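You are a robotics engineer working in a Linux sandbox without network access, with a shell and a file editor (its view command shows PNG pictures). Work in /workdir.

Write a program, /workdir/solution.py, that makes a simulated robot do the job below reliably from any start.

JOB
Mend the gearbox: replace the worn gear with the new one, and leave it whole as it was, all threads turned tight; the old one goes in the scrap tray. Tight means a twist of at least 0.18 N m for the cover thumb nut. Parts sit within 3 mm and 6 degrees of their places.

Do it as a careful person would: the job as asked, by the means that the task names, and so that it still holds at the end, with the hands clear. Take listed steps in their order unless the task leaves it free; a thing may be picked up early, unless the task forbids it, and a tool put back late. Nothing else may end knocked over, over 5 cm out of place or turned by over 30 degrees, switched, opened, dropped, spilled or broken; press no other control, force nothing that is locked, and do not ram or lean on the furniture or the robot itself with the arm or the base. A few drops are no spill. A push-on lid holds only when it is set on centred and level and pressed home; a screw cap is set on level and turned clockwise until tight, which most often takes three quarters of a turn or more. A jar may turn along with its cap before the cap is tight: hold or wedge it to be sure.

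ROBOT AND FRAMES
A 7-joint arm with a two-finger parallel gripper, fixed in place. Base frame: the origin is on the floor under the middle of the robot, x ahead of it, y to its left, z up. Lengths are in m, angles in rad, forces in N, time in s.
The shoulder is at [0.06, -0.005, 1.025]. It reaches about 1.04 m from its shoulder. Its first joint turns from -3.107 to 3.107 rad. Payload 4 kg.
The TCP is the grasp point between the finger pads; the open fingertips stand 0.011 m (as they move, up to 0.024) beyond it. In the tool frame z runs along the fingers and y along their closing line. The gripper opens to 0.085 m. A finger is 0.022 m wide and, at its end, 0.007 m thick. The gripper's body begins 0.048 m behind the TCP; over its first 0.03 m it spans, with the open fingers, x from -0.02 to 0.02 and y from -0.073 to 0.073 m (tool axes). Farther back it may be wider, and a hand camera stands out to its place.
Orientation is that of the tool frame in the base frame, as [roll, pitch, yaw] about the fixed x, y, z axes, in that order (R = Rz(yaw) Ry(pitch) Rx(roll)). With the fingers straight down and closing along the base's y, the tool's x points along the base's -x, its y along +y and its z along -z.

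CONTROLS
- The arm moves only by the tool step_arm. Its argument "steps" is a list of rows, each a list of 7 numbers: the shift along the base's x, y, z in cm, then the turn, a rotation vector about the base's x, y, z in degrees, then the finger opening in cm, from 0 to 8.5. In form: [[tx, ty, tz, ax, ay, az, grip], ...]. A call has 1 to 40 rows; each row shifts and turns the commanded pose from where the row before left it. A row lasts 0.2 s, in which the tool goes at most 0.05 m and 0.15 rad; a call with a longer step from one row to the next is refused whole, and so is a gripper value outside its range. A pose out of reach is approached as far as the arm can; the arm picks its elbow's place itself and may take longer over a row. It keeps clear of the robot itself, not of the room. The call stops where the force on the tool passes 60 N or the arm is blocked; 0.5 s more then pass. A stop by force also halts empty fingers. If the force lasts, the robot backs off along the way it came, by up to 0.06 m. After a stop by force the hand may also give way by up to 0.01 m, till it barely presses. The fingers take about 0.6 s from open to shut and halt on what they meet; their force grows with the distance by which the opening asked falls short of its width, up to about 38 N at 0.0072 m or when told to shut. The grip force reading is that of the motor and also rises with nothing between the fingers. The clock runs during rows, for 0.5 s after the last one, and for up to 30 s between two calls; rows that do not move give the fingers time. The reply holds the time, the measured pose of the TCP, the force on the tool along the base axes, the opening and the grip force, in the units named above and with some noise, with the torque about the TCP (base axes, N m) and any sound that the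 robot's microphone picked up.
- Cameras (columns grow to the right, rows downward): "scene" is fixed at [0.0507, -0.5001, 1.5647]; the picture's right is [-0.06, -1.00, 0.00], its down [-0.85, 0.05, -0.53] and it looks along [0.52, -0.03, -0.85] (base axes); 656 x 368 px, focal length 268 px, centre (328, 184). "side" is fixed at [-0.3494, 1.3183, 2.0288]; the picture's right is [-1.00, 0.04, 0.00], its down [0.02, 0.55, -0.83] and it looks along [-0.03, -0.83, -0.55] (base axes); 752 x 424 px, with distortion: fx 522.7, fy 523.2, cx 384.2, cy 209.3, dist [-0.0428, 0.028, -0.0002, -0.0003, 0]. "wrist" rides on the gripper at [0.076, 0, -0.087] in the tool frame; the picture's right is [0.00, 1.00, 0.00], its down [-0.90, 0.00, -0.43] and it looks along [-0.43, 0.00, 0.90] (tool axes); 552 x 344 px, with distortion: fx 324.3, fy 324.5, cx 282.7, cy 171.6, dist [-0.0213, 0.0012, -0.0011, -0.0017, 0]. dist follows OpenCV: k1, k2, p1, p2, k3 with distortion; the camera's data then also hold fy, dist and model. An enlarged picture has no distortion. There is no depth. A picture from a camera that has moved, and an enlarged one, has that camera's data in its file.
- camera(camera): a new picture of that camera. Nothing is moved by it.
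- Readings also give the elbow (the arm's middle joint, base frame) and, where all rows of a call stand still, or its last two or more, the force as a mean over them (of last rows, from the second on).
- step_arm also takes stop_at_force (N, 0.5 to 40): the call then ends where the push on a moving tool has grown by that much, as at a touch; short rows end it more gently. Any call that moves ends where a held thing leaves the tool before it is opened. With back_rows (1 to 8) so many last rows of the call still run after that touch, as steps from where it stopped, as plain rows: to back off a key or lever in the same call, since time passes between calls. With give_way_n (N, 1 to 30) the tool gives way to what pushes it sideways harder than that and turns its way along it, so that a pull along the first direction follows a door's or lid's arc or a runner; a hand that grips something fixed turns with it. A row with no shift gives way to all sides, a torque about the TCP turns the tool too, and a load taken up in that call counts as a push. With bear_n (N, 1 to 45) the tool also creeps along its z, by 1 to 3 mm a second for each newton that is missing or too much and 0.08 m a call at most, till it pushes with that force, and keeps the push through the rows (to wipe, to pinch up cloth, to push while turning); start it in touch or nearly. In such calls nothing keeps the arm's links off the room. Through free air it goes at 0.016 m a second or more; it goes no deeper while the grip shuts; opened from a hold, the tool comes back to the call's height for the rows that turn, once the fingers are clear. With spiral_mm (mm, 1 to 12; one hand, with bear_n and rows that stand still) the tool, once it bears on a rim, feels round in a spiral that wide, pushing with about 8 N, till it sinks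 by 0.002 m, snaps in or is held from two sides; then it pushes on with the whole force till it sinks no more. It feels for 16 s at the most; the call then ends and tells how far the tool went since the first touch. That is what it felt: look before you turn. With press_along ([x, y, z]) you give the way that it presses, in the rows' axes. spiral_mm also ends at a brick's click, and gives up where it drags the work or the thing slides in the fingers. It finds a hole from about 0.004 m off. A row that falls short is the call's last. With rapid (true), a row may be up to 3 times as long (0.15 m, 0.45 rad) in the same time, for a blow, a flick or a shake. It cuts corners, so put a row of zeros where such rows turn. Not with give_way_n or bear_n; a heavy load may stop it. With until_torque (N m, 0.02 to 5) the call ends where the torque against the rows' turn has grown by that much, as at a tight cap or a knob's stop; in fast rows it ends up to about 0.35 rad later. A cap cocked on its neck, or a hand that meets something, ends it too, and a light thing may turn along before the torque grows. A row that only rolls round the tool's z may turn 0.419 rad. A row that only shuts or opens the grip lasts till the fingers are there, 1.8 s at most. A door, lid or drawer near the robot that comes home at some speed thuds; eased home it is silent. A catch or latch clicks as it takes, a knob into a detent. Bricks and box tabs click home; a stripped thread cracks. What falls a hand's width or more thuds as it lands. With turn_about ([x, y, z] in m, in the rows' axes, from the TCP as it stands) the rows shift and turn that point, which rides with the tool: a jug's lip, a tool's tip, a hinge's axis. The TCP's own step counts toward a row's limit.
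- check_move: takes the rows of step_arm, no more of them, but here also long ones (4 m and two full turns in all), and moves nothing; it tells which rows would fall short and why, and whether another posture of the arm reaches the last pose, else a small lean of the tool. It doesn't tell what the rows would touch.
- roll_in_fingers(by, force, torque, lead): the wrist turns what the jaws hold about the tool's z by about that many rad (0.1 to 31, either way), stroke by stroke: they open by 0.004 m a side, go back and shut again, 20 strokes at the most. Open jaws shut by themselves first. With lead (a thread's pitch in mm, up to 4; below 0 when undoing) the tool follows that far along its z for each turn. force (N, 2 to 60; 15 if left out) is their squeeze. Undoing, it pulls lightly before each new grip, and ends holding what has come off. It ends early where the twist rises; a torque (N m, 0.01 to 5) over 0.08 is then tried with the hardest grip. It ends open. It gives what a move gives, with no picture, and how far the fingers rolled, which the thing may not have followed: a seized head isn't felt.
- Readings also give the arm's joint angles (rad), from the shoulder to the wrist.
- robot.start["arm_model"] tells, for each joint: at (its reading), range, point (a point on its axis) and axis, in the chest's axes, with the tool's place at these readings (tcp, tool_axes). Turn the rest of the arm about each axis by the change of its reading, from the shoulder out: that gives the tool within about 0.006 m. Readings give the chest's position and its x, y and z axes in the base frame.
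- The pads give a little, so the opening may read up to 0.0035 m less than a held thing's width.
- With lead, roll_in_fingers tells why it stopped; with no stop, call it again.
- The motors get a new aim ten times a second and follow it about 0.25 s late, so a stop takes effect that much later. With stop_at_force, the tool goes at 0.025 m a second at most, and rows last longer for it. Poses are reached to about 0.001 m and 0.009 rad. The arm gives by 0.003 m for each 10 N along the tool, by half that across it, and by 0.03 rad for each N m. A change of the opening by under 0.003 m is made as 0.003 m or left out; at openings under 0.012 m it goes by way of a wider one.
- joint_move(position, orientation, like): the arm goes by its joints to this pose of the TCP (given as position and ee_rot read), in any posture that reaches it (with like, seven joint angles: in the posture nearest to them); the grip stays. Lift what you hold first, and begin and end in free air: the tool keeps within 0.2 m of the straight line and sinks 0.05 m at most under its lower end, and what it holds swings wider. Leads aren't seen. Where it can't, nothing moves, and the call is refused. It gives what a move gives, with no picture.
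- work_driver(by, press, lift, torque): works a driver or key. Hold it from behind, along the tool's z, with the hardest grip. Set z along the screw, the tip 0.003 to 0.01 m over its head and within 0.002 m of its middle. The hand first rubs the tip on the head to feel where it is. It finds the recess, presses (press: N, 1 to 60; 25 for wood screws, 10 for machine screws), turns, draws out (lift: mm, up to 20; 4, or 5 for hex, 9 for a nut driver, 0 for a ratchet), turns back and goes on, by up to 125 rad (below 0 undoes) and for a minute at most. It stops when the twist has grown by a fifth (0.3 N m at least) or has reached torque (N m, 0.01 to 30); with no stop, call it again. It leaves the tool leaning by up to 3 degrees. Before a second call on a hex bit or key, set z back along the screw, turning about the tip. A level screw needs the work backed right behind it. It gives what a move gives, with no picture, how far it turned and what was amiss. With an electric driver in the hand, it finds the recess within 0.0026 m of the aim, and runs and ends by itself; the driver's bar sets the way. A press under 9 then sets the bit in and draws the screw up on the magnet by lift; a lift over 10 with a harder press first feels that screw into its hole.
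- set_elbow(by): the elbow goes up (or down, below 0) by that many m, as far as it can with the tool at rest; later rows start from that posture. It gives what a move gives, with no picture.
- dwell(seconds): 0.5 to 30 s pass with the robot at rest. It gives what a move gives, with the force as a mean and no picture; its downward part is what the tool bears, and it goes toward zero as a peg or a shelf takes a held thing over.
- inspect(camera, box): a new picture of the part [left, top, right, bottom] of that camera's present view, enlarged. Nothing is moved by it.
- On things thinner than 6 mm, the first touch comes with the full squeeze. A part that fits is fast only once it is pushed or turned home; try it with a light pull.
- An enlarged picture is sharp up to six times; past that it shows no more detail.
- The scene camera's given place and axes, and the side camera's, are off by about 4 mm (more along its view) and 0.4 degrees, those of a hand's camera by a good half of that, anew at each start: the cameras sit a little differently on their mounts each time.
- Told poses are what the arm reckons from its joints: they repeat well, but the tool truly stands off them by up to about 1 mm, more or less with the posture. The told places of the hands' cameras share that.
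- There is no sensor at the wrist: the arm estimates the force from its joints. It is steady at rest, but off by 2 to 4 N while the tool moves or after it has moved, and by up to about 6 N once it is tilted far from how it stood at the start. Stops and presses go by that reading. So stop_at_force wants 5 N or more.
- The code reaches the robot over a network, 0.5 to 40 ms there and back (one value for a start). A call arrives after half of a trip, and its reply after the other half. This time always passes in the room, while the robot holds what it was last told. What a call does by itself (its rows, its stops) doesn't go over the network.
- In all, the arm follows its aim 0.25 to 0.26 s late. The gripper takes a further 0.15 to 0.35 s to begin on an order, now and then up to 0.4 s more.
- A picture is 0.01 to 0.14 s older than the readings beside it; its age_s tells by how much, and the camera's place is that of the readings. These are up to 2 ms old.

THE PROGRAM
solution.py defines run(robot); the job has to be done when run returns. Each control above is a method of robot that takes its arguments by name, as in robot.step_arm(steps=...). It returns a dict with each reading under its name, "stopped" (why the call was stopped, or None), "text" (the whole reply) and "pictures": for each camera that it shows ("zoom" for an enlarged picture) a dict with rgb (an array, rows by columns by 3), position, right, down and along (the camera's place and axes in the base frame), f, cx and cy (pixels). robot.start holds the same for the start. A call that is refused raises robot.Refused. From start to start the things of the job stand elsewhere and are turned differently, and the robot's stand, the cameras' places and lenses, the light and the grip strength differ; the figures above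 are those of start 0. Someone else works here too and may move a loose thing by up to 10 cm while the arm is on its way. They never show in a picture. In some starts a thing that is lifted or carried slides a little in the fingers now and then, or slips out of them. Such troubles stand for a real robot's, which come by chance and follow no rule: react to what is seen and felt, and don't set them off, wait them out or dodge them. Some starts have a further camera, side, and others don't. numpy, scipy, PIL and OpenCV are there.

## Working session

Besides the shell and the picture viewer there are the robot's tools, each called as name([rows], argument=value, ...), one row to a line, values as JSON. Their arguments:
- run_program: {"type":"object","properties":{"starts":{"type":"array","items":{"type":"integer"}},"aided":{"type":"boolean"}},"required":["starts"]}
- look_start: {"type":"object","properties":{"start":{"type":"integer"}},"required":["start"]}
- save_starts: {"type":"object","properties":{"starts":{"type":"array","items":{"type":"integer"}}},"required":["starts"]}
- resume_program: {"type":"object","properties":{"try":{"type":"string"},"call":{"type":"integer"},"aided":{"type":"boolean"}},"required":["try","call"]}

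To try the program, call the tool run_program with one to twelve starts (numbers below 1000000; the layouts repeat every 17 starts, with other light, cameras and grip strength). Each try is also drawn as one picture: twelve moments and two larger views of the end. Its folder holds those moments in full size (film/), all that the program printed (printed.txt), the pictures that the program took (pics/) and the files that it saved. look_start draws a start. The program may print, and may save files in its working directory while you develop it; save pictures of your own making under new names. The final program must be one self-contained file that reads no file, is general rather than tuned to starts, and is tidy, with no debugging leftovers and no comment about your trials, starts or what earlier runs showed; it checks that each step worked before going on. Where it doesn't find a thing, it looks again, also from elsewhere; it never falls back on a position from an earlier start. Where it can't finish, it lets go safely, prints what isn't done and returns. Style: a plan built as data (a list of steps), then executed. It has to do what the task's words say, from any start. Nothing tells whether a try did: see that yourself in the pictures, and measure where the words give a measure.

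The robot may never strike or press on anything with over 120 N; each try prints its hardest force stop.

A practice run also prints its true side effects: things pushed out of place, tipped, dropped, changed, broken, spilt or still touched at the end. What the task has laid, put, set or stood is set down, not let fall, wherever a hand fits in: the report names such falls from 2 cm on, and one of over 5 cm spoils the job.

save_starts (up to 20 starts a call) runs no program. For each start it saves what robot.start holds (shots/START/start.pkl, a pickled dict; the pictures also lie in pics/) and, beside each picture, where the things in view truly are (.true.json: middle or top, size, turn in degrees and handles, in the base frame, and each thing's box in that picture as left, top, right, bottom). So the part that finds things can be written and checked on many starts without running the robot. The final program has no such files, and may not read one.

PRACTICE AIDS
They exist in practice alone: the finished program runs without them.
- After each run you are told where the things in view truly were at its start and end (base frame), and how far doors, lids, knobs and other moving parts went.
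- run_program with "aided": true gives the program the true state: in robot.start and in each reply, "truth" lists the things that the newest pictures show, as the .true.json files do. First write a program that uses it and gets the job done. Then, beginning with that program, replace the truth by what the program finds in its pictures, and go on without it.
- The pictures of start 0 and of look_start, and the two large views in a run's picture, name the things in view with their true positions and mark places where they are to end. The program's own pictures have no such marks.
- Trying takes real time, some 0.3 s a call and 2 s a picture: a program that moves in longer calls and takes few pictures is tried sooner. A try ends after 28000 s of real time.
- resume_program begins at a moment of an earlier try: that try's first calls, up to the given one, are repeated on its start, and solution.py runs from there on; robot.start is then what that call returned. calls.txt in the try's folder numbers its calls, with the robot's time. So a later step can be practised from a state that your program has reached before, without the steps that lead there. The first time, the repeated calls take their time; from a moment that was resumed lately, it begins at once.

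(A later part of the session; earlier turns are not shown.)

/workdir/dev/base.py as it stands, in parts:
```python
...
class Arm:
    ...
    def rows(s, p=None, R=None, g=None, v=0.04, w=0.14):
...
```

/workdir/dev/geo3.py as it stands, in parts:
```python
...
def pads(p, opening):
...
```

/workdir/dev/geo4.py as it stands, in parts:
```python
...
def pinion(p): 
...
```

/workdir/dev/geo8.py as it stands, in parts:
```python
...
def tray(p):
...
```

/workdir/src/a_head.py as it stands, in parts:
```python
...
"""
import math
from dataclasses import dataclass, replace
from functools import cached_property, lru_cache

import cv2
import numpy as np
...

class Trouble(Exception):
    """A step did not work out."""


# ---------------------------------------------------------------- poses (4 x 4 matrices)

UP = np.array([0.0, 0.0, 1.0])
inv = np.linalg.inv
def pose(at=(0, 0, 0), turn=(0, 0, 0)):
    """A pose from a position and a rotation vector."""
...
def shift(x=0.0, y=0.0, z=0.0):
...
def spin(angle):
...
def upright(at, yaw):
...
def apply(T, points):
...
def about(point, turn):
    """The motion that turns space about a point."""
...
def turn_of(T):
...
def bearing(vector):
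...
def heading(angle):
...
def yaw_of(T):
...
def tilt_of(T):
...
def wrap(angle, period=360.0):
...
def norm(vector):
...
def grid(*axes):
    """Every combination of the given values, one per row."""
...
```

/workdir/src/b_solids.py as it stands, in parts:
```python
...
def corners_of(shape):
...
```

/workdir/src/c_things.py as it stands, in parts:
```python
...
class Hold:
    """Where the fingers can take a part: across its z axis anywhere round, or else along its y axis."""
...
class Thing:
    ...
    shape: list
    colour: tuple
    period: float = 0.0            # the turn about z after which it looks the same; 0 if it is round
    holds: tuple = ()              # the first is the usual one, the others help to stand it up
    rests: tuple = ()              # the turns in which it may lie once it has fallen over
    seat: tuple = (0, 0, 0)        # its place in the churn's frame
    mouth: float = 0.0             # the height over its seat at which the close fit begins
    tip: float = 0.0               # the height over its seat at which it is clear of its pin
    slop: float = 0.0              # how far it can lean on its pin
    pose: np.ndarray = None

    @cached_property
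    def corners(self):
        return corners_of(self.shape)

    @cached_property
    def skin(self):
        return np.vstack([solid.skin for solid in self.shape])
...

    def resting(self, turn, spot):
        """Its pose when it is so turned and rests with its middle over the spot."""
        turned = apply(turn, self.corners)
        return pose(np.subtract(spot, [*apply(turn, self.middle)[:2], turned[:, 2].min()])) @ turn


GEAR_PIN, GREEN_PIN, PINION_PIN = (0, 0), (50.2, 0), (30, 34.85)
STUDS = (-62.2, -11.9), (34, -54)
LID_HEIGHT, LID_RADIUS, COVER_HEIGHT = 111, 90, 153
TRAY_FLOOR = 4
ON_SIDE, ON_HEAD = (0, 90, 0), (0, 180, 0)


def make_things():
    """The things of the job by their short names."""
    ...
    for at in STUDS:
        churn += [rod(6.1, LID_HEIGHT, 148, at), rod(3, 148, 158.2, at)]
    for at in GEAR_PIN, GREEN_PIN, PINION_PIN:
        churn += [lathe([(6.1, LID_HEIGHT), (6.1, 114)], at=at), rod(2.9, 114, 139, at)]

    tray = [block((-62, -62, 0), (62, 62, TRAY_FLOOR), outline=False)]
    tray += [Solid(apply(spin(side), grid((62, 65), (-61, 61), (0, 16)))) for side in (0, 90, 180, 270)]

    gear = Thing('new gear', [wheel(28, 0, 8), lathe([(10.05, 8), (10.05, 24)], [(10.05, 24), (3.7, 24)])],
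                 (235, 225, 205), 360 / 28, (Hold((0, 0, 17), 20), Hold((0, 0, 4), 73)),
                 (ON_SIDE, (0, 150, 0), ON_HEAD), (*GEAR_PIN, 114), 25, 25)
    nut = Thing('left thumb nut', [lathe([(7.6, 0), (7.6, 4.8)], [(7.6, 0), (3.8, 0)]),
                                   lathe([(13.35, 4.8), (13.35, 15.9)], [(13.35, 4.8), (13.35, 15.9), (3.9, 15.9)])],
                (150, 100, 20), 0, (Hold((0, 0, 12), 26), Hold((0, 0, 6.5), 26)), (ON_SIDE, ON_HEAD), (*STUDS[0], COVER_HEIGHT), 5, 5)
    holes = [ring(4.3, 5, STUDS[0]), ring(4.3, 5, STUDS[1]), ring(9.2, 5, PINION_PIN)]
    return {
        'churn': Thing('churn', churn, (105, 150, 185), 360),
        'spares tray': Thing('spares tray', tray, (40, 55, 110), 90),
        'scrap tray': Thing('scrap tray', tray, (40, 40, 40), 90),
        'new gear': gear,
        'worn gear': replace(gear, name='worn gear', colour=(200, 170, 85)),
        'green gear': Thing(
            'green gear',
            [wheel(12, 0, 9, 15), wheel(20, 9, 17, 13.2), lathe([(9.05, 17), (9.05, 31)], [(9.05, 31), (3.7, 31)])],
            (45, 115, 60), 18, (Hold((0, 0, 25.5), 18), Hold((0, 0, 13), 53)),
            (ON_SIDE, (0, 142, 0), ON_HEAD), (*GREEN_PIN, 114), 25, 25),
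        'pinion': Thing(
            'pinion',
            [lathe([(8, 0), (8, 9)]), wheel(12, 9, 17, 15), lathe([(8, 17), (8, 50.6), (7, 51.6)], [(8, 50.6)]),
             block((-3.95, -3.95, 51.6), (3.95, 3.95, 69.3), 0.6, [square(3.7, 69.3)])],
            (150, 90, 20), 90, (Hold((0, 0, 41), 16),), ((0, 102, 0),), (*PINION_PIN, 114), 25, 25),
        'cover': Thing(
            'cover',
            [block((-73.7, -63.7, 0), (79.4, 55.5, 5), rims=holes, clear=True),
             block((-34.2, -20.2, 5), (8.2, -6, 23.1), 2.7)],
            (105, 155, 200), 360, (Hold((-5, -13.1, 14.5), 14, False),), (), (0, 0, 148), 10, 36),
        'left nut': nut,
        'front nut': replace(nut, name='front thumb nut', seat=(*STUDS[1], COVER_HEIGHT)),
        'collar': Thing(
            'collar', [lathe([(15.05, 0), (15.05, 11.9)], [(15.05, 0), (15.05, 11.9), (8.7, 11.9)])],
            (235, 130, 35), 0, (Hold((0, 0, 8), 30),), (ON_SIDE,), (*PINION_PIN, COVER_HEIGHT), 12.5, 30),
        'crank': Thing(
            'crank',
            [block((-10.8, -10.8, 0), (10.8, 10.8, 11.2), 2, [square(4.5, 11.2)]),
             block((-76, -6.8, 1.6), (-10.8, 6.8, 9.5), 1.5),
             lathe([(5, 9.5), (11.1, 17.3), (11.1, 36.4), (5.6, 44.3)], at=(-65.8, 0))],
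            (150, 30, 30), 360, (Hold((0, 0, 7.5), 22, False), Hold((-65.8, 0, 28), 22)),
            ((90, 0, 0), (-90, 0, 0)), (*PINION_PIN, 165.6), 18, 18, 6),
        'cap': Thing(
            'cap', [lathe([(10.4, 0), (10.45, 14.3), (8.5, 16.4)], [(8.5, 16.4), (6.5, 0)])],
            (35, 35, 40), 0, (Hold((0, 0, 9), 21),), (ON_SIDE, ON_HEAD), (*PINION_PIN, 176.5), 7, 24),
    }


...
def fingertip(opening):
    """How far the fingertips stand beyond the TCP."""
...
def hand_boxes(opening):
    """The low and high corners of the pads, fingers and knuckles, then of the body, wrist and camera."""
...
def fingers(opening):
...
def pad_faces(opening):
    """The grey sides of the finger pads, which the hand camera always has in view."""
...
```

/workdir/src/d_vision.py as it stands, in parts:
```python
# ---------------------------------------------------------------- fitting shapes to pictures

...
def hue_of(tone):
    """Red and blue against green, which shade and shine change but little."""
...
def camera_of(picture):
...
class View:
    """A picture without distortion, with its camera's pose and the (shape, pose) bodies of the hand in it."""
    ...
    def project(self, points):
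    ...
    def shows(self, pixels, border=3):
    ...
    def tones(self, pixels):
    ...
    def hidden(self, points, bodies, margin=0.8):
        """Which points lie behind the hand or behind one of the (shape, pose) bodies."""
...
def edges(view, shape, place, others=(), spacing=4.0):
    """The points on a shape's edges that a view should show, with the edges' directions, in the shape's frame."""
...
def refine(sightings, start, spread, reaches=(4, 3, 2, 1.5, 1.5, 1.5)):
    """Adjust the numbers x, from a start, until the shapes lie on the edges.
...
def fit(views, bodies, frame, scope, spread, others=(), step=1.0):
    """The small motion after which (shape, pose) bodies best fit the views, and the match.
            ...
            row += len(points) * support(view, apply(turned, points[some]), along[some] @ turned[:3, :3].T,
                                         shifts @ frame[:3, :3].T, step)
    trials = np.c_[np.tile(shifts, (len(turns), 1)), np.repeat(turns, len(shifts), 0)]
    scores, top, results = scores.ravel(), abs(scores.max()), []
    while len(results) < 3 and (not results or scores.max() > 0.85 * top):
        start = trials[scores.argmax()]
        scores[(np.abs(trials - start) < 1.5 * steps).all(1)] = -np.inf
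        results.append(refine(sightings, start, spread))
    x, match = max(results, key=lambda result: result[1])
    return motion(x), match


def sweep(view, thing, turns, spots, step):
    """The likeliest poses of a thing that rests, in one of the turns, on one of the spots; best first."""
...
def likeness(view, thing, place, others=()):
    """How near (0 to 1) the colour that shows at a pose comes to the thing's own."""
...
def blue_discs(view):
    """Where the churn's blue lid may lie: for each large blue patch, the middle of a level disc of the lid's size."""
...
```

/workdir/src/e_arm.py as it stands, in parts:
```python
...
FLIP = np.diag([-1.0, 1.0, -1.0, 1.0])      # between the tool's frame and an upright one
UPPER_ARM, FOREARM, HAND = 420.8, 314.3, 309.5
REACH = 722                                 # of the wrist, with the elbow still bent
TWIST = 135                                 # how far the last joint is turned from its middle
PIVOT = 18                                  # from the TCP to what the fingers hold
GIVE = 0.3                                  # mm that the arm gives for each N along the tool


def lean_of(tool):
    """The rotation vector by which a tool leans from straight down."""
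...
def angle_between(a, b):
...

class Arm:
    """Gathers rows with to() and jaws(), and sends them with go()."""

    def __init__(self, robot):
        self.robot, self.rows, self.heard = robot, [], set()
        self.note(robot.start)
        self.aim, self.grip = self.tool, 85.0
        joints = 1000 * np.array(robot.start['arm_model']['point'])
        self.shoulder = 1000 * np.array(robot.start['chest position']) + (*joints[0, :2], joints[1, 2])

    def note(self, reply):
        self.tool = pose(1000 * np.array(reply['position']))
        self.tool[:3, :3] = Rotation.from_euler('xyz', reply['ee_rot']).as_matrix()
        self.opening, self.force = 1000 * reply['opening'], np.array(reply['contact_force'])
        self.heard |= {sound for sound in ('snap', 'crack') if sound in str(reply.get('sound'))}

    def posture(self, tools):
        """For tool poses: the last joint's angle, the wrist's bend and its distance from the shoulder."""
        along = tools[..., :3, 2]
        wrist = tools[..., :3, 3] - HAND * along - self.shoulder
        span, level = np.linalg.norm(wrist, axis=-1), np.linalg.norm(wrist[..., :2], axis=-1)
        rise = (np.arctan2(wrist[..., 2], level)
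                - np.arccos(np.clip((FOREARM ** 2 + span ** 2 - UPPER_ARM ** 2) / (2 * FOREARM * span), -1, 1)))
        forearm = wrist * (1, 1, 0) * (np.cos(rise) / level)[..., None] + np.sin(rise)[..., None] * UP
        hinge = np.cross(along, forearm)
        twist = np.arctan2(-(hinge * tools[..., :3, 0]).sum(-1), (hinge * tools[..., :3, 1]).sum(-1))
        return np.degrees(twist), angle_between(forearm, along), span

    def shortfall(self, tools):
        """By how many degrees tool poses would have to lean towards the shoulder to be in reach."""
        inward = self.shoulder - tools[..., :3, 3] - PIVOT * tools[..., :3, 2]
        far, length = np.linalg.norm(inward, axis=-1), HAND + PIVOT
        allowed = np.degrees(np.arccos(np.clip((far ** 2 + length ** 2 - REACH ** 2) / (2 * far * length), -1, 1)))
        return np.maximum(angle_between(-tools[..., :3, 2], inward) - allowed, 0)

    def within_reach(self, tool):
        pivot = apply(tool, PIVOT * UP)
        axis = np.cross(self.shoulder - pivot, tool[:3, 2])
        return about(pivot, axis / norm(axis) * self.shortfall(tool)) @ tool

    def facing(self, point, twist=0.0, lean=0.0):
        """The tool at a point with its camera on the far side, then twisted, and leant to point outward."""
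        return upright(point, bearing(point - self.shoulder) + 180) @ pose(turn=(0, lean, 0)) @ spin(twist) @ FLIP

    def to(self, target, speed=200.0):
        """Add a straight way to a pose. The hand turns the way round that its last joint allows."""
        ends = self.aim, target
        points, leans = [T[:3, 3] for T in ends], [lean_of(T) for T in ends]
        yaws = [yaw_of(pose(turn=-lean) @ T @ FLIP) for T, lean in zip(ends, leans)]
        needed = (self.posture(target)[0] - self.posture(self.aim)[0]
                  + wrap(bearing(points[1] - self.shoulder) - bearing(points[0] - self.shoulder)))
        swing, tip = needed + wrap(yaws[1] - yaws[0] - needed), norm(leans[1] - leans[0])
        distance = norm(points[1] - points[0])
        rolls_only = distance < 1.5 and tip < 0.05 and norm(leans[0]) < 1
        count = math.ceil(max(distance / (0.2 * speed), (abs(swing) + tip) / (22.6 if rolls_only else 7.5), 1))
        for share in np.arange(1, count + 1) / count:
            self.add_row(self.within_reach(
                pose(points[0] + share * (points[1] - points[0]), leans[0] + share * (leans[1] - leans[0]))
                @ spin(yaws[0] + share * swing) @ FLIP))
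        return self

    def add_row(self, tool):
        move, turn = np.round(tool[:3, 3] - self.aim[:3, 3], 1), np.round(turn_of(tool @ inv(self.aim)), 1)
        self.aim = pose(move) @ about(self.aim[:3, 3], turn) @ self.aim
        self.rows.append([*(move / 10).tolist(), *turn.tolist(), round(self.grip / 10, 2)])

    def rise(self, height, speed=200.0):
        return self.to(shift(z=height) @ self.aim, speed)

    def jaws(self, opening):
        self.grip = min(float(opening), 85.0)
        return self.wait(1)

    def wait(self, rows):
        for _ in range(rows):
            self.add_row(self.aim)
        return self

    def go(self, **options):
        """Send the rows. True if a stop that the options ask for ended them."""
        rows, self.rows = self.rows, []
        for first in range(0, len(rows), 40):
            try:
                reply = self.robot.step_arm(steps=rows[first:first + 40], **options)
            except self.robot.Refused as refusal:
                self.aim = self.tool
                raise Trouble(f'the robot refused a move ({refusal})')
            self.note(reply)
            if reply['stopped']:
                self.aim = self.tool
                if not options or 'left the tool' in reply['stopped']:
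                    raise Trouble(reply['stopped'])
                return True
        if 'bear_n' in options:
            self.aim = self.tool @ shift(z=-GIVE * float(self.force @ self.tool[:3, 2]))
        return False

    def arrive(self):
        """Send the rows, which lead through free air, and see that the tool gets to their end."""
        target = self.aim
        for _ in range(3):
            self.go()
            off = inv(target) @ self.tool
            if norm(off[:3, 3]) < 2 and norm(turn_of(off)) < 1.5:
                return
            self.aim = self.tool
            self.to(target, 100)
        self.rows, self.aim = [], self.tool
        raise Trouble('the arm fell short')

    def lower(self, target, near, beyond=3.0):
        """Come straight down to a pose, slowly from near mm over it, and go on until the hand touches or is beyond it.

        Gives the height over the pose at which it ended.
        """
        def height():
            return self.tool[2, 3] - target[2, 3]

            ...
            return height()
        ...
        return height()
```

```bash
cd /workdir; python - <<'E'
import re
s = open('src/e_arm.py').read()
a = s.index('class Arm:')
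s = s[:a] + '''class Arm:
    """Gathers rows with to(), circle() and jaws(), and sends them with go()."""

    def __init__(self, robot):
        self.robot, self.rows, self.grip = robot, [], 85.0
        joints = 1000 * np.array(robot.start['arm_model']['point'])
        self.shoulder = 1000 * np.array(robot.start['chest position']) + (*joints[0, :2], joints[1, 2])
        self.note(robot.start)
        self.halt()

    def note(self, reply):
        self.tool = pose(1000 * np.array(reply['position']))
        self.tool[:3, :3] = Rotation.from_euler('xyz', reply['ee_rot']).as_matrix()
        self.opening, self.force = 1000 * reply['opening'], np.array(reply['contact_force'])
        self.last_joint, self.told = math.degrees(reply['joint angles'][-1]), reply['text']

    def halt(self):
        """Let further rows start from where the tool is."""
        self.rows, self.aim = [], self.tool
        self.twist = self.last_joint + wrap(self.posture(self.tool)[0] - self.last_joint)

    def posture(self, tools):
        """For tool poses: the twist of the last joint, the wrist's bend and its distance from the shoulder."""
        along = tools[..., :3, 2]
        wrist = tools[..., :3, 3] - HAND * along - self.shoulder
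        span, level = np.linalg.norm(wrist, axis=-1), np.linalg.norm(wrist[..., :2], axis=-1)
        rise = (np.arctan2(wrist[..., 2], level)
                - np.arccos(np.clip((FOREARM ** 2 + span ** 2 - UPPER_ARM ** 2) / (2 * FOREARM * span), -1, 1)))
        forearm = wrist * (1, 1, 0) * (np.cos(rise) / level)[..., None] + np.sin(rise)[..., None] * UP
        hinge = np.cross(along, forearm)
        twist = np.arctan2(-(hinge * tools[..., :3, 0]).sum(-1), (hinge * tools[..., :3, 1]).sum(-1))
        return np.degrees(twist), angle_between(forearm, along), span

    def shortfall(self, tools):
        """By how many degrees tool poses would have to lean towards the shoulder to be in reach."""
        inward = self.shoulder - tools[..., :3, 3] - PIVOT * tools[..., :3, 2]
        far, length = np.linalg.norm(inward, axis=-1), HAND + PIVOT
        allowed = np.degrees(np.arccos(np.clip((far ** 2 + length ** 2 - REACH ** 2) / (2 * far * length), -1, 1)))
        return np.maximum(angle_between(-tools[..., :3, 2], inward) - allowed, 0)

    def within_reach(self, tool):
        pivot = apply(tool, PIVOT * UP)
        axis = np.cross(self.shoulder - pivot, tool[:3, 2])
        return about(pivot, axis / norm(axis) * self.shortfall(tool)) @ tool

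    def facing(self, point, twist=0.0, lean=0.0):
        """The tool at a point with its camera on the far side, then twisted, and leant to point outward."""
        return upright(point, bearing(point - self.shoulder) + 180) @ pose(turn=(0, lean, 0)) @ spin(twist) @ FLIP

    def add_row(self, tool):
        move, turn = np.round(tool[:3, 3] - self.aim[:3, 3], 1), np.round(turn_of(tool @ inv(self.aim)), 1)
        self.aim = pose(move) @ about(self.aim[:3, 3], turn) @ self.aim
        self.twist += wrap(self.posture(self.aim)[0] - self.twist)
        self.rows.append([*(move / 10).tolist(), *turn.tolist(), round(self.grip / 10, 2)])

    def to(self, target, speed=200.0):
        """Add a straight way to a pose. The hand turns the way round that its last joint allows."""
        ends = self.aim, target
        points, leans = [T[:3, 3] for T in ends], [lean_of(T) for T in ends]
        yaws = [yaw_of(pose(turn=-lean) @ T @ FLIP) for T, lean in zip(ends, leans)]
        needed = (self.posture(target)[0] - self.twist
                  + wrap(bearing(points[1] - self.shoulder) - bearing(points[0] - self.shoulder)))
        swing = needed + wrap(yaws[1] - yaws[0] - needed)
        count = math.ceil(max(norm(points[1] - points[0]) / (ROW_TIME * speed),
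                              math.hypot(swing, norm(leans[1] - leans[0])) / ROW_TURN, 1))
        for share in np.arange(1, count + 1) / count:
            self.add_row(self.within_reach(
                pose(points[0] + share * (points[1] - points[0]), leans[0] + share * (leans[1] - leans[0]))
                @ spin(yaws[0] + share * swing) @ FLIP))
        return self

    def rise(self, height, speed=200.0):
        return self.to(shift(z=height) @ self.aim, speed)

    def circle(self, point, angle, rise=0.0):
        """Add a turn about the upright line through a point, counter-clockwise from above."""
        start = self.aim
        rolls_only = norm((point - start[:3, 3])[:2]) < 0.2 and norm(lean_of(start)) < 0.2
        count = max(1, math.ceil(abs(angle) / (ROW_ROLL if rolls_only else ROW_TURN)))
        for share in np.arange(1, count + 1) / count:
            self.add_row(shift(z=share * rise) @ about(point, share * angle * UP) @ start)
        return self

    def jaws(self, opening):
        self.grip = min(float(opening), 85.0)
        return self.wait(1)

    def wait(self, rows):
        self.rows += [[0.0] * 6 + [round(self.grip / 10, 2)]] * rows
        return self

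    def go(self, **options):
        """Send the rows. True if a stop that the options ask for ended them."""
        rows, self.rows = self.rows, []
        for first in range(0, len(rows), 40):
            try:
                reply = self.robot.step_arm(steps=rows[first:first + 40], **options)
            except self.robot.Refused as refusal:
                self.halt()
                raise Trouble(f'the robot refused a move ({refusal})')
            self.note(reply)
            if reply['stopped']:
                self.halt()
                if not options or 'left the tool' in reply['stopped']:
                    raise Trouble(reply['stopped'])
                return True
        if 'bear_n' in options:
            self.aim = self.tool @ shift(z=-GIVE * float(self.force @ self.tool[:3, 2]))
        return False

    def arrive(self):
        """Send the rows, which lead through free air, and see that the tool gets to their end."""
        target = self.aim
        for _ in range(3):
            self.go()
            off = inv(target) @ self.tool
            if norm(off[:3, 3]) < 2 and norm(turn_of(off)) < 1.5:
                return
            self.halt()
            self.to(target, 100)
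        self.halt()
        raise Trouble('the arm fell short')

    def lower(self, target, near):
        """Come straight down to a pose, slowly from near mm over it, until the hand touches or is a little beyond.

        Gives the height over the pose at which it ended.
        """
        def height():
            return self.tool[2, 3] - target[2, 3]

        if height() > near + 2 and self.to(shift(z=near) @ target, 25).go(stop_at_force=10):
            return height()
        self.halt()
        self.to(shift(z=height() - 2) @ target, 10).to(shift(z=-4) @ target, 10).go(stop_at_force=5)
        return height()


'''
s = s.replace("GIVE = 0.3                                  # mm that the arm gives for each N along the tool\n",
"GIVE = 0.3                                  # mm that the arm gives for each N along the tool\nROW_TIME, ROW_TURN, ROW_ROLL = 0.2, 7.6, 22.6\n")
open('src/e_arm.py', 'w').write(s)

s = open('src/c_things.py').read()
s = s.replace("    slop: float = 0.0              # how far it can lean on its pin\n",
"    slop: float = 1.5              # how far it can lean on its pin\n    bite: float = 0.0              # the last of its way down, which takes turning or pressing\n    thread: float = None           # for a nut, how far it is screwed on\n")
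s = s.replace("""                (150, 100, 20), 0, (Hold((0, 0, 12), 26), Hold((0, 0, 6.5), 26)), (ON_SIDE, ON_HEAD), (*STUDS[0], COVER_HEIGHT), 5, 5)""",
"""                (150, 100, 20), 0, (Hold((0, 0, 12.5), 26), Hold((0, 0, 8), 26)), (ON_SIDE, ON_HEAD),
                (*STUDS[0], COVER_HEIGHT), 5, 5, bite=5, thread=THREAD)""")
s = s.replace("(*PINION_PIN, 176.5), 7, 24),", "(*PINION_PIN, 176.5), 7, 24, 3, bite=2),")
s = s.replace("TRAY_FLOOR = 4\n", "TRAY_FLOOR = 4\nTHREAD, PITCH = 1760, 1.0                   # how far a nut turns from loose to tight; its advance per turn\n")
open('src/c_things.py', 'w').write(s)
E
cat > src/f_world.py <<'E'
# ---------------------------------------------------------------- what stands where

FOUND = 0.45                                # the match from which a thing counts as seen
CELL, EXTENT = 5.0, 560.0                   # of the map of the table


class World:
    """The things' poses and the bare parts of the table, as the cameras show them."""

    def __init__(self, robot, arm):
        self.robot, self.arm = robot, arm
        self.things = make_things()
        self.churn, self.pinion, self.crank = (self.things[name] for name in ('churn', 'pinion', 'crank'))
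        self.held, self.in_hand = None, None
        self.lenses = robot.start['pictures']
        self.mount = inv(arm.tool) @ camera_of(self.lenses['wrist'])
        self.mount_error = np.eye(4)
        self.crank_turn = 0.0
        self.map_middle, self.bare, self.blocked = None, None, None
        self.churn.pose = np.eye(4)
        for part in self.things.values():
            if part.holds and part.name != 'new gear':
                part.pose = self.home(part)

    # -- bookkeeping

    @property
    def table(self):
        return self.churn.pose[2, 3]

    def standing(self, *but):
        return [thing for thing in self.things.values()
                if thing.pose is not None and thing is not self.held and thing not in but]

    def bodies(self, *but):
        """The (shape, pose) of every known thing but these."""
        bodies = [(thing.shape, thing.pose) for thing in self.standing(*but)]
        if self.held and self.held not in but:
            bodies.append((self.held.shape, self.arm.tool @ self.in_hand))
        return bodies

    def home(self, part):
        return self.churn.pose @ upright(part.seat, self.crank_turn if part in (self.pinion, self.crank) else 0)

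    def seat_of(self, part):
        """A part's home, but in line with the pinion if it goes on that."""
        seat = self.home(part)
        if part.seat[:2] == PINION_PIN and part is not self.pinion:
            seat[:2, 3] = apply(self.pinion.pose, (part.seat[2] + part.mouth - self.pinion.seat[2]) * UP)[:2]
        if part is self.crank:
            seat = seat @ spin(wrap(yaw_of(self.pinion.pose) - yaw_of(seat), 90))
        return seat

    def over_churn(self, point, margin=10.0):
        point = apply(inv(self.churn.pose), point)
        return norm(point[:2]) < LID_RADIUS + margin and point[2] > LID_HEIGHT

    def on_churn(self, thing):
        return thing is self.churn or self.over_churn(apply(thing.pose, thing.middle))

    def on_pin(self, part):
        off = inv(self.home(part)) @ part.pose
        return norm(off[:2, 3]) < 4.5 and -5 < off[2, 3] < part.tip + 2 and tilt_of(off) < 6 + part.slop

    def seated(self, part):
        return part.pose is not None and self.on_pin(part) and part.pose[2, 3] - self.home(part)[2, 3] < 3

    def landmarks(self):
        """The churn and those parts on it that cannot shift."""
        fixed = [self.things[name] for name in ('cover', 'left nut', 'front nut')]
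        return [self.churn] + [part for part in fixed if part is not self.held and self.seated(part)]

    def move_churn(self, motion):
        for thing in [thing for thing in self.standing() if self.on_churn(thing)]:
            thing.pose = motion @ thing.pose

    # -- pictures

    def look(self, points=None, camera='wrist'):
        """A view from where the hand is, enlarged on the points if any are given."""
        whole = View(self.lenses[camera], self.arm.tool @ self.mount @ self.mount_error)
        size, corner = whole.size, np.zeros(2)
        if points is not None:
            pixels = np.clip(whole.project(points), 0, whole.size)
            size = whole.size * np.clip(((np.ptp(pixels, axis=0) + 16) * 1.15 / whole.size).max(), 0.17, 1)
            corner = np.clip((pixels.min(0) + pixels.max(0) - size) / 2, 0, whole.size - size)
        reply = self.robot.inspect(camera=camera, box=[int(edge) for edge in (*corner, *(corner + size))])
        picture = reply['pictures']['zoom']
        if camera != 'wrist':
            return View(picture, camera_of(picture))
        hand = [(fingers(round(self.arm.opening)), self.arm.tool)]
        return View(picture, camera_of(picture) @ self.mount_error, hand)

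    def look_at(self, thing, place, margin=5.0):
        corners = apply(place, thing.corners)
        return self.look(np.vstack([corners + margin * heading(angle) for angle in (0, 120, 240)]))

    # -- following known things

    def fit_churn(self, views, scope=3.0):
        """Follow the churn where it has slid a little. True if it was seen."""
        marks = self.landmarks()
        motion, match = fit(views, [(thing.shape, thing.pose) for thing in marks], self.churn.pose,
                            (scope, scope, 0, 0, 0, 0), (scope, scope, 0.1, 0.01, 0.01, 0.5), self.bodies(*marks), 1.5)
        if match > FOUND:
            self.move_churn(motion)
        return match > FOUND

    def fit_thing(self, views, thing, guess, scope=5.0, rise=0.0, turn=12.0, tilt=0.5):
        """The pose near a guess in which a thing fits the views, and the match."""
        if abs(guess[2, 2]) > 0.95:
            turn = min(turn, (30 if thing is self.pinion else thing.period) / 2)
        frame = pose(apply(guess, thing.holds[0].centre if thing.holds else thing.middle))
        motion, match = fit(views, [(thing.shape, guess)], frame, (scope, scope, rise, 0, 0, turn),
                            (scope, scope, max(rise, 0.5), tilt, tilt, max(turn, 0.01)), self.bodies(thing),
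                            max(1.0, scope / 6, thing.radius / 50))
        return motion @ guess, match

    def see(self, thing, scope=5.0):
        """Look closely at a thing where it should be, and note its pose. True if it is there."""
        views = [self.look_at(thing, thing.pose, scope)]
        place, match = self.fit_thing(views, thing, thing.pose, scope)
        if thing.holds and match < 0.8:
            loose, better = self.fit_thing(views, thing, thing.pose, min(scope, 4), rise=9, turn=24, tilt=5)
            if better > match + 0.05:
                place, match = levelled(thing, loose), better
        if match > FOUND:
            thing.pose = place
        return match > FOUND

    def see_held(self):
        """Note how the held part sits in the fingers, which it may have slid in. True if it was seen."""
        part, tool = self.held, self.arm.tool
        views = [self.look_at(part, tool @ self.in_hand)]
        body, frame = [(part.shape, tool @ self.in_hand)], tool @ shift(z=fingertip(self.arm.opening) - 6)
        roll = 2 if part.period else 0.01
        motion, match = fit(views, body, frame, (1, 0, 0, 0, 0, 0), (0.7, 0.3, 0.3, 0.3, 0.7, roll))
        loose, better = fit(views, body, frame, (5, 0, 6, 0, 12, 0), (4, 0.3, 4, 0.5, 8, roll))
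        if better > match + 0.04:
            motion, match = loose, better
        if match > FOUND:
            self.in_hand = inv(tool) @ motion @ tool @ self.in_hand
        return match > FOUND

    def see_pinion(self):
        """Note how the pinion leans and is turned on its pin."""
        guess = upright(self.home(self.pinion)[:3, 3], yaw_of(self.pinion.pose))
        motion, match = fit([self.look_at(self.pinion, guess)], [(self.pinion.shape, guess)], guess,
                            (0, 0, 0, 2.4, 2.4, 15), (0.4, 0.4, 0.5, 2, 2, 15), self.bodies(self.pinion), 0.7)
        if match > FOUND - 0.1:
            self.pinion.pose = motion @ guess

    # -- finding things

    def find_lid(self, view):
        """Where in a view the churn stands, or None."""
        lid, found = self.churn.shape[:1], []
        for middle in blue_discs(view):
            guess = pose(middle - LID_HEIGHT * UP)
            motion, match = fit([view], [(lid, guess)], pose(middle), (12, 12, 12, 0, 0, 0),
                                (30, 30, 30, 0.01, 0.01, 0.01), step=4)
            if 300 < norm(middle - self.arm.shoulder) < 1000 and len(edges(view, lid, motion @ guess)[0]) > 20:
                found.append((match, (motion @ guess)[:3, 3]))
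        match, foot = max(found, key=first, default=(0, None))
        return foot if match > 0.62 else None

    def find_churn(self, view):
        """Find the churn, with all that is on it, anywhere in a view. True if it was seen."""
        foot = self.find_lid(view)
        if foot is None:
            return False
        if self.bare is not None:
            foot[2] = self.table
        self.move_churn(pose(foot - self.churn.pose[:3, 3]))
        marks, results = self.landmarks(), []
        rise = 3 if self.bare is None else 0.1
        for turn in range(0, 360, 20):
            turned = about(foot, turn * UP)
            motion, match = fit([view], [(thing.shape, turned @ thing.pose) for thing in marks], pose(foot),
                                (2, 2, 0, 0, 0, 10), (3, 3, rise, 0.01, 0.01, 20), step=2)
            results.append((match, motion @ turned))
        self.move_churn(max(results, key=first)[1])
        return self.fit_churn([view])

    def calibrate(self, views, pads):
        """Find how the camera truly sits on the hand, from views of the churn all round and one of the finger pads."""
        faces, tool, marks = pad_faces(self.arm.opening), self.arm.tool, self.landmarks()
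        pads.hand = ()
        told = [(view, view.camera) for view in (pads, *views)]

        def mounted(x):
            for view, camera in told:
                view.camera = camera @ pose(x[:3], x[3:6])

        def slid(x):
            return self.churn.pose @ upright(x[6:9], x[9]) @ inv(self.churn.pose)

        def sightings(x):
            mounted(x)
            return [(pads, faces, tool, ())] + [(view, thing.shape, slid(x) @ thing.pose, self.bodies(thing))
                                                for view in views for thing in marks]

        motion, _ = fit([pads], [(faces, tool)], tool, (6, 6, 6, 0, 0, 0), (3, 3, 3, 0.01, 0.01, 0.01))
        start = np.r_[(inv(pads.camera) @ inv(motion) @ pads.camera)[:3, 3], np.zeros(7)]
        mounted(start)
        self.move_churn(fit(views, [(thing.shape, thing.pose) for thing in marks], self.churn.pose,
                            (7, 7, 7, 0, 0, 0), (7, 7, 7, 0.01, 0.01, 2), self.bodies(*marks), 1.5)[0])
        x, match = refine(sightings, start, (3, 3, 3, 0.25, 0.25, 0.25, 3, 3, 3, 1))
        if match < FOUND:
            raise Trouble('the gearbox does not look as it should')
        mounted(x)
        self.mount_error = self.mount_error @ pose(x[:3], x[3:6])
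        self.move_churn(slid(x))

    def find_crank(self, views):
        """Note which way the crank points."""
        guesses = [self.churn.pose @ upright(self.crank.seat, turn) @ SAGGING for turn in range(0, 360, 20)]
        place, match = max((self.fit_thing(views, self.crank, guess, scope=2, turn=10, tilt=3) for guess in guesses),
                           key=second)
        if match < FOUND:
            raise Trouble('the crank is not to be seen')
        self.crank_turn = yaw_of(inv(self.churn.pose) @ place)
        self.crank.pose, self.pinion.pose = place, self.home(self.pinion)

    def search(self, view, thing):
        """Search a view for a thing on the table or the churn, and look closely at what may be it. True if found."""
        step = max(2.5, thing.radius / 18)
        level = grid(np.arange(-450, 450, step), np.arange(-450, 450, step), [0.0])
        spots, guesses = [level + (*view.camera[:2, 3], self.table + 1)], []
        if thing.holds:
            lid = level[np.linalg.norm(level, axis=1) < LID_RADIUS + 5] + self.churn.pose[:3, 3]
            covered = self.things['cover'] in self.landmarks()
            spots += [lid + height * UP for height in ((LID_HEIGHT, COVER_HEIGHT) if covered else (LID_HEIGHT, 131))]
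            guesses = [shift(z=height) @ self.home(thing) for height in (0, thing.mouth)]
        others, found = self.standing(thing, self.churn), []
        for place in guesses + sweep(view, thing, thing.turns(), np.vstack(spots), step):
            middle = apply(place, thing.middle)
            if not any(norm(apply(other.pose, other.middle) - middle) < 0.6 * min(other.radius, thing.radius)
                       and bool(other.holds) == bool(thing.holds) for other in others):
                place, match = self.fit_thing([view], thing, place, scope=step)
                found.append((match * (0.6 + 0.4 * likeness(view, thing, place)), place))
        for score, place in sorted(found, key=first, reverse=True)[:3]:
            if score > 0.25 and self.identify(thing, place):
                return True
        return False

    def identify(self, thing, place):
        """Look closely at what lies near a pose. True if it is the thing, whose pose is then noted."""
        view = self.look_at(thing, place, 10)
        floor = (*apply(place, thing.middle)[:2], apply(place, thing.corners)[:, 2].min())
        spots = floor + grid(np.arange(-7, 7.1, 1.4), np.arange(-7, 7.1, 1.4), [0.0])
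        guesses = [place] + [guess for rest in (UPRIGHT, *thing.rests)
                             for guess in sweep(view, thing, thing.turns(rest), spots, 1.4)[:1]]
        place, match = max((self.fit_thing([view], thing, guess, scope=2, rise=4 * bool(thing.holds), tilt=4)
                            for guess in guesses), key=second)
        twins = [other for other in self.things.values() if other.shape is thing.shape]
        if match < FOUND + 0.05 or likeness(view, thing, place) < max(0.15, *(likeness(view, t, place) for t in twins)):
            return False
        thing.pose = levelled(thing, place)
        return True

    def map_table(self, views):
        """Note where around the churn the table is bare, and where behind it something else may stand."""
        across = np.arange(-EXTENT, EXTENT + 1, CELL)
        offsets = grid(across, across, [0.0])
        cells, square_shape = offsets + self.churn.pose[:3, 3], (len(across), len(across))
        hues, clear, covered = [], [], np.zeros(len(cells), bool)
        for view in views:
            pixels = view.project(cells)
            shown = view.shows(pixels)
            shown[shown] = ~view.hidden(cells[shown], (), 2)
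            behind = shown.copy()
            behind[shown] = view.hidden(cells[shown], self.bodies(), 2)
            covered |= behind
            clear.append(shown & ~behind)
            hues.append(hue_of(view.tones(pixels.reshape(*square_shape, 2))).reshape(-1, 2))
        hues, clear = np.array(hues), np.array(clear)
        wood = np.median(hues[clear & (np.linalg.norm(offsets, axis=1) < 170)], axis=0)
        wooden = (hues @ wood > 0.45 * wood @ wood) & (np.linalg.norm(hues - wood, axis=2) < 0.4)
        bare = ((clear & wooden).any(0) | (covered & ~clear.any(0))).reshape(square_shape).astype(np.uint8)
        self.bare = cv2.morphologyEx(cv2.morphologyEx(bare, cv2.MORPH_OPEN, None), cv2.MORPH_CLOSE, None, iterations=2)
        self.map_middle = self.churn.pose[:3, 3]
        far = offsets @ heading(bearing(self.map_middle - self.arm.shoulder)) > LID_RADIUS + 20
        self.blocked = far.reshape(square_shape) & (self.bare == 0)


def levelled(thing, place):
    """A pose, stood upright if it nearly is."""
    if tilt_of(place) > 4:
        return place
    return about(apply(place, thing.middle), -lean_of(place @ FLIP)) @ place


E
cat > src/g_plan.py <<'E'
# ---------------------------------------------------------------- choosing grips and places

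SPARE = 14                                  # how much wider than a part the fingers come down
RELIEF_CELL = 2.0


@dataclass(frozen=True)
class Grip:
    tool: np.ndarray                        # in the part's frame
    width: float

    @property
    def opening(self):
        return min(self.width + SPARE, 85)


@dataclass(frozen=True)
class Places:
    """Poses to which a part may be brought, with a cost for each."""
    poses: np.ndarray
    costs: np.ndarray
    kind: str                               # 'seat', 'scrap tray', 'table' or 'on its side'


@lru_cache(None)
def hand_points(opening):
    """Points over the fingers, and points over the rest of the hand."""
    def points(boxes, step):
        for low, high in boxes:
            inside = grid(*(np.linspace(a, b, math.ceil((b - a) / step) + 1) for a, b in zip(low, high)))
            yield inside[(np.isclose(inside, low) | np.isclose(inside, high)).any(1)]

    boxes = hand_boxes(opening)
    return np.vstack([*points(boxes[[0, 1, 3, 4]], 5.6)]), np.vstack([*points(boxes[[2, 5, 6, 7, 8]], 19)])


class Planner:
    """Chooses how to take a part and where to put it, for a hand that comes from above."""

    def __init__(self, world, part):
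        self.world, self.arm, self.part = world, world.arm, part
        size = (round(2 * EXTENT / RELIEF_CELL) + 1,) * 2
        heights = cv2.resize(300 * world.blocked.astype(np.float32), size, interpolation=cv2.INTER_NEAREST)
        self.add(heights, world.standing(part))
        bare = cv2.resize(world.bare, size, interpolation=cv2.INTER_NEAREST) & (self.grown(heights, 4) < 1)
        self.room = RELIEF_CELL * cv2.distanceTransform(bare, cv2.DIST_L2, 5)
        self.relief_without = {margin: self.grown(heights, margin) for margin in (2, 6, 12, 24)}
        self.add(heights, [part] if part is not world.held else [])
        self.relief = {margin: self.grown(heights, margin) for margin in (2, 6, 12, 24)}

    # -- the relief: how high things stand over each cell of the table

    def cells(self, points):
        index = np.round((points[..., :2] - self.world.map_middle[:2] + EXTENT) / RELIEF_CELL)
        index = index.clip(0, 2 * EXTENT / RELIEF_CELL).astype(int)
        return index[..., 0], index[..., 1]

    def add(self, heights, things):
        for thing in things:
            points = apply(thing.pose, thing.skin)
            np.maximum.at(heights, self.cells(points), points[:, 2] - self.world.table)

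    @staticmethod
    def grown(heights, margin):
        return cv2.dilate(heights, cv2.getStructuringElement(cv2.MORPH_ELLIPSE, (margin + 1,) * 2))

    def crowding(self, tools, opening, relief):
        """For tool poses, a cost for how close the hand comes to other things; infinite if it may touch them."""
        costs = np.zeros(len(tools))
        for points, near, wide, gap in zip(hand_points(round(opening)), (2, 12), (6, 24), (1, 5)):
            points = points @ tools[:, :3, :3].transpose(0, 2, 1) + tools[:, None, :3, 3]
            cells, heights = self.cells(points), points[..., 2] - self.world.table - gap
            costs += np.where((heights < relief[near][cells]).any(1), np.inf, 8 * (heights < relief[wide][cells]).any(1))
        return costs

    def strain(self, tools, on_pin):
        """For tool poses, a cost for how awkward they are; infinite if the arm or the part's pin forbids them."""
        twist, bend, span = self.arm.posture(tools)
        lean = angle_between(-tools[..., :3, 2], UP)
        short = self.arm.shortfall(shift(z=self.part.tip if on_pin else 10) @ tools)
        most = 61 if not on_pin else 20 if self.part.thread is None else 0.5
        possible = (abs(twist) <= TWIST) & (20 < bend) & (bend < 112) & (span > 330) & (lean <= most)
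        return np.where(possible & (short <= (self.part.slop if on_pin else 1.5)),
                        0.6 * lean + 0.03 * abs(twist) + 3 * short, np.inf)

    # -- the options

    def grips(self):
        """The ways to take the part as it lies, each with its cost; cheapest first."""
        part, found = self.part, []
        up = part.pose[2, :3]
        for rank, hold in enumerate(part.holds):
            sides = (0, 180) if not hold.round else range(0, 360, 15) if abs(up[2]) > 0.95 else bearing(up) + np.r_[0, 180]
            options = grid(sides, np.arange(-180, 180, 7.5), (6, 3.5, 1))
            tools = np.array([pose(hold.centre) @ FLIP] * len(options))
            tools[:, :3, :3] = Rotation.from_euler('ZY', options[:, :2], degrees=True).as_matrix() @ FLIP[:3, :3]
            tools[:, :3, 3] += tools[:, :3, 2] * (options[:, 2:] - fingertip(hold.width))
            placed = part.pose @ tools
            costs = 40 * rank + 4 * (6 - options[:, 2]) + self.strain(placed, self.world.on_pin(part))
            costs[abs(placed[:, 2, 1]) > 0.35] = np.inf
            open_ = np.isfinite(costs)
            costs[open_] += self.crowding(placed[open_], min(hold.width + SPARE, 85), self.relief)
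            costs += 0.03 * abs(self.arm.posture(placed)[0] - self.arm.twist)
            found += [(cost, Grip(tool, hold.width)) for cost, tool in zip(costs, tools) if cost < np.inf]
        return sorted(found, key=first)

    def seats(self):
        period = self.part.period
        yaws = np.arange(0, 360, 15 if not period else max(period, 90))
        return Places(np.array([self.world.seat_of(self.part) @ spin(yaw) for yaw in yaws]),
                      25.0 * (yaws * period > 0), 'seat')

    def scrap(self):
        floor = apply(self.world.things['scrap tray'].pose, TRAY_FLOOR * UP)
        rests = [rest for rest in (UPRIGHT, *self.part.rests) if rest != ON_SIDE]
        poses = [self.part.resting(spin(yaw) @ pose(turn=rest), floor) for rest in rests for yaw in range(0, 360, 15)]
        return Places(np.array(poses), np.zeros(len(poses)), 'scrap tray')

    def parking(self, turns, kind):
        """Bare spots beside the churn where the part, in one of the turns, has room around it."""
        churn = self.world.churn.pose[:3, 3]
        spots = churn + grid(np.arange(-390, 391, 15), np.arange(-390, 391, 15), [0.0])
        poses, costs = [], []
        for turn in turns:
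            place = self.part.resting(turn, np.zeros(3))
            outline = apply(place, self.part.skin[::1 + len(self.part.skin) // 150])
            room = self.room[self.cells(spots[:, None] + outline)].min(1)
            cost = 0.05 * abs(np.linalg.norm(spots - churn, axis=1) - 170) + 0.7 * np.maximum(40 - room, 0)
            cost += 0.02 * np.linalg.norm(spots - self.arm.shoulder, axis=1)
            for k in np.argsort(cost + 1000 * (room < 14))[:min(60, (room >= 14).sum())]:
                poses.append(pose(spots[k]) @ place)
                costs.append(cost[k])
        return Places(np.reshape(poses, (-1, 4, 4)), np.array(costs), kind)

    def destinations(self, goal):
        """The places at the goal, then those on the table from where the part can be taken in a better way."""
        if goal != 'table':
            yield self.seats() if goal == 'seat' else self.scrap()
        if self.world.held or goal == 'table' or tilt_of(self.part.pose) > 4 or self.world.on_churn(self.part):
            yield self.parking([spin(yaw_of(self.world.churn.pose) + yaw) for yaw in range(0, 360, 30)], 'table')
        across = bearing(self.world.churn.pose[:3, 3] - self.arm.shoulder) + 90
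        for rest in self.part.rests[:1]:
            lying = pose(turn=rest)
            yield self.parking([spin(across + yaw - bearing(lying[:3, 2])) @ lying for yaw in (0, 180)], 'on its side')

    # -- the choice

    def best_place(self, grip, places, twist):
        """The cheapest of the places for a grip, coming from a twist: its cost and pose."""
        tools = places.poses @ grip.tool
        twists = self.arm.posture(tools)[0]
        costs = places.costs + self.strain(tools, places.kind == 'seat') + 0.05 * abs(twists - twist)
        if places.kind == 'seat' and self.part.thread is not None:
            costs[twists < TWIST - 20] = np.inf
        best = np.argsort(costs)[:min(120, np.isfinite(costs).sum())]
        if not len(best):
            return np.inf, None
        costs = costs[best] + self.crowding(tools[best], grip.width + 8, self.relief_without)
        return costs.min(), places.poses[best[costs.argmin()]]

    def grip_for(self, goal):
        """The grip with which the part gets to its goal, or else nearer to that."""
        grips = self.grips()
        for places in self.destinations(goal):
            options = []
            for cost, grip in grips:
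                if options and (len(options) > 20 or cost > min(options, key=first)[0] - places.costs.min()):
                    break
                more = self.best_place(grip, places, self.arm.posture(self.part.pose @ grip.tool)[0])[0]
                if more < np.inf:
                    options.append((cost + more, grip))
            if options:
                return min(options, key=first)[1]
        raise Trouble('there is no way to take it')

    def place_for(self, goal):
        """The pose to which the held part is brought next, and the kind of that place."""
        grip = Grip(inv(self.world.in_hand), self.arm.opening)
        for places in self.destinations(goal):
            cost, place = self.best_place(grip, places, self.arm.twist)
            if cost < np.inf:
                return place, places.kind
        raise Trouble('there is no place to put it')


E
cat > src/h_job.py <<'E'
# ---------------------------------------------------------------- doing the job

LOOK = 45                                   # how far over a grip the hand stands to look at a part
TRIES = 9


class Mechanic:
    """The steps of the job. Each looks before it moves, and again to see that it has worked."""

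    def __init__(self, robot):
        self.arm = Arm(robot)
        self.world = World(robot, self.arm)
        self.last_seen = {}

    # -- getting about

    def travel(self, target):
        """Go over everything to a pose; over the churn, stay above its tallest part."""
        arm, world = self.arm, self.world
        points = np.vstack([grid(*box.T) for box in hand_boxes(round(arm.opening))])
        if world.held:
            points = np.vstack([points, apply(world.in_hand, world.held.corners)])
        hang = max(-(points @ tool[2, :3]).min() for tool in (arm.aim, target, arm.facing(target[:3, 3])))
        cruise = max(apply(thing.pose, thing.corners)[:, 2].max() for thing in world.standing()) + 14 + hang
        for tool in arm.aim, target:
            arm.to(shift(z=max(cruise - tool[2, 3], 0)) @ tool).wait(1)
        if not world.over_churn(target[:3, 3]):
            arm.to(target, 130)
        arm.arrive()

    def overlook(self, point, height=None):
        """Look straight down on a point of the table from high above."""
        height = max(point[2] + 300, height or 0)
        self.arm.rise(max(height - self.arm.aim[2, 3], 0))
        self.arm.to(self.arm.facing(np.r_[point[:2], height], lean=20)).arrive()
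        return self.world.look()

    def around_churn(self):
        """Points from over which the whole table shows."""
        churn = self.world.churn.pose[:3, 3]
        outward = heading(bearing(churn - self.arm.shoulder))
        across = np.cross(UP, outward)
        return [churn + side * across - back * outward for side, back in ((0, 30), (200, 60), (-200, 60), (0, 170))]

    # -- finding things

    def locate_churn(self):
        arm, world = self.arm, self.world
        start = arm.aim[:3, 3]

        def hints():
            if world.bare is not None:
                yield world.churn.pose[:3, 3]
            for turn in 0, 40, -40, 80, -80:
                if turn:
                    point = arm.shoulder + 500 * heading(bearing(start - arm.shoulder) + turn)
                    yield world.find_lid(self.overlook(np.r_[point[:2], start[2] - 300]))
                for camera in 'scene', 'side':
                    if camera in world.lenses:
                        yield world.find_lid(world.look(camera=camera))

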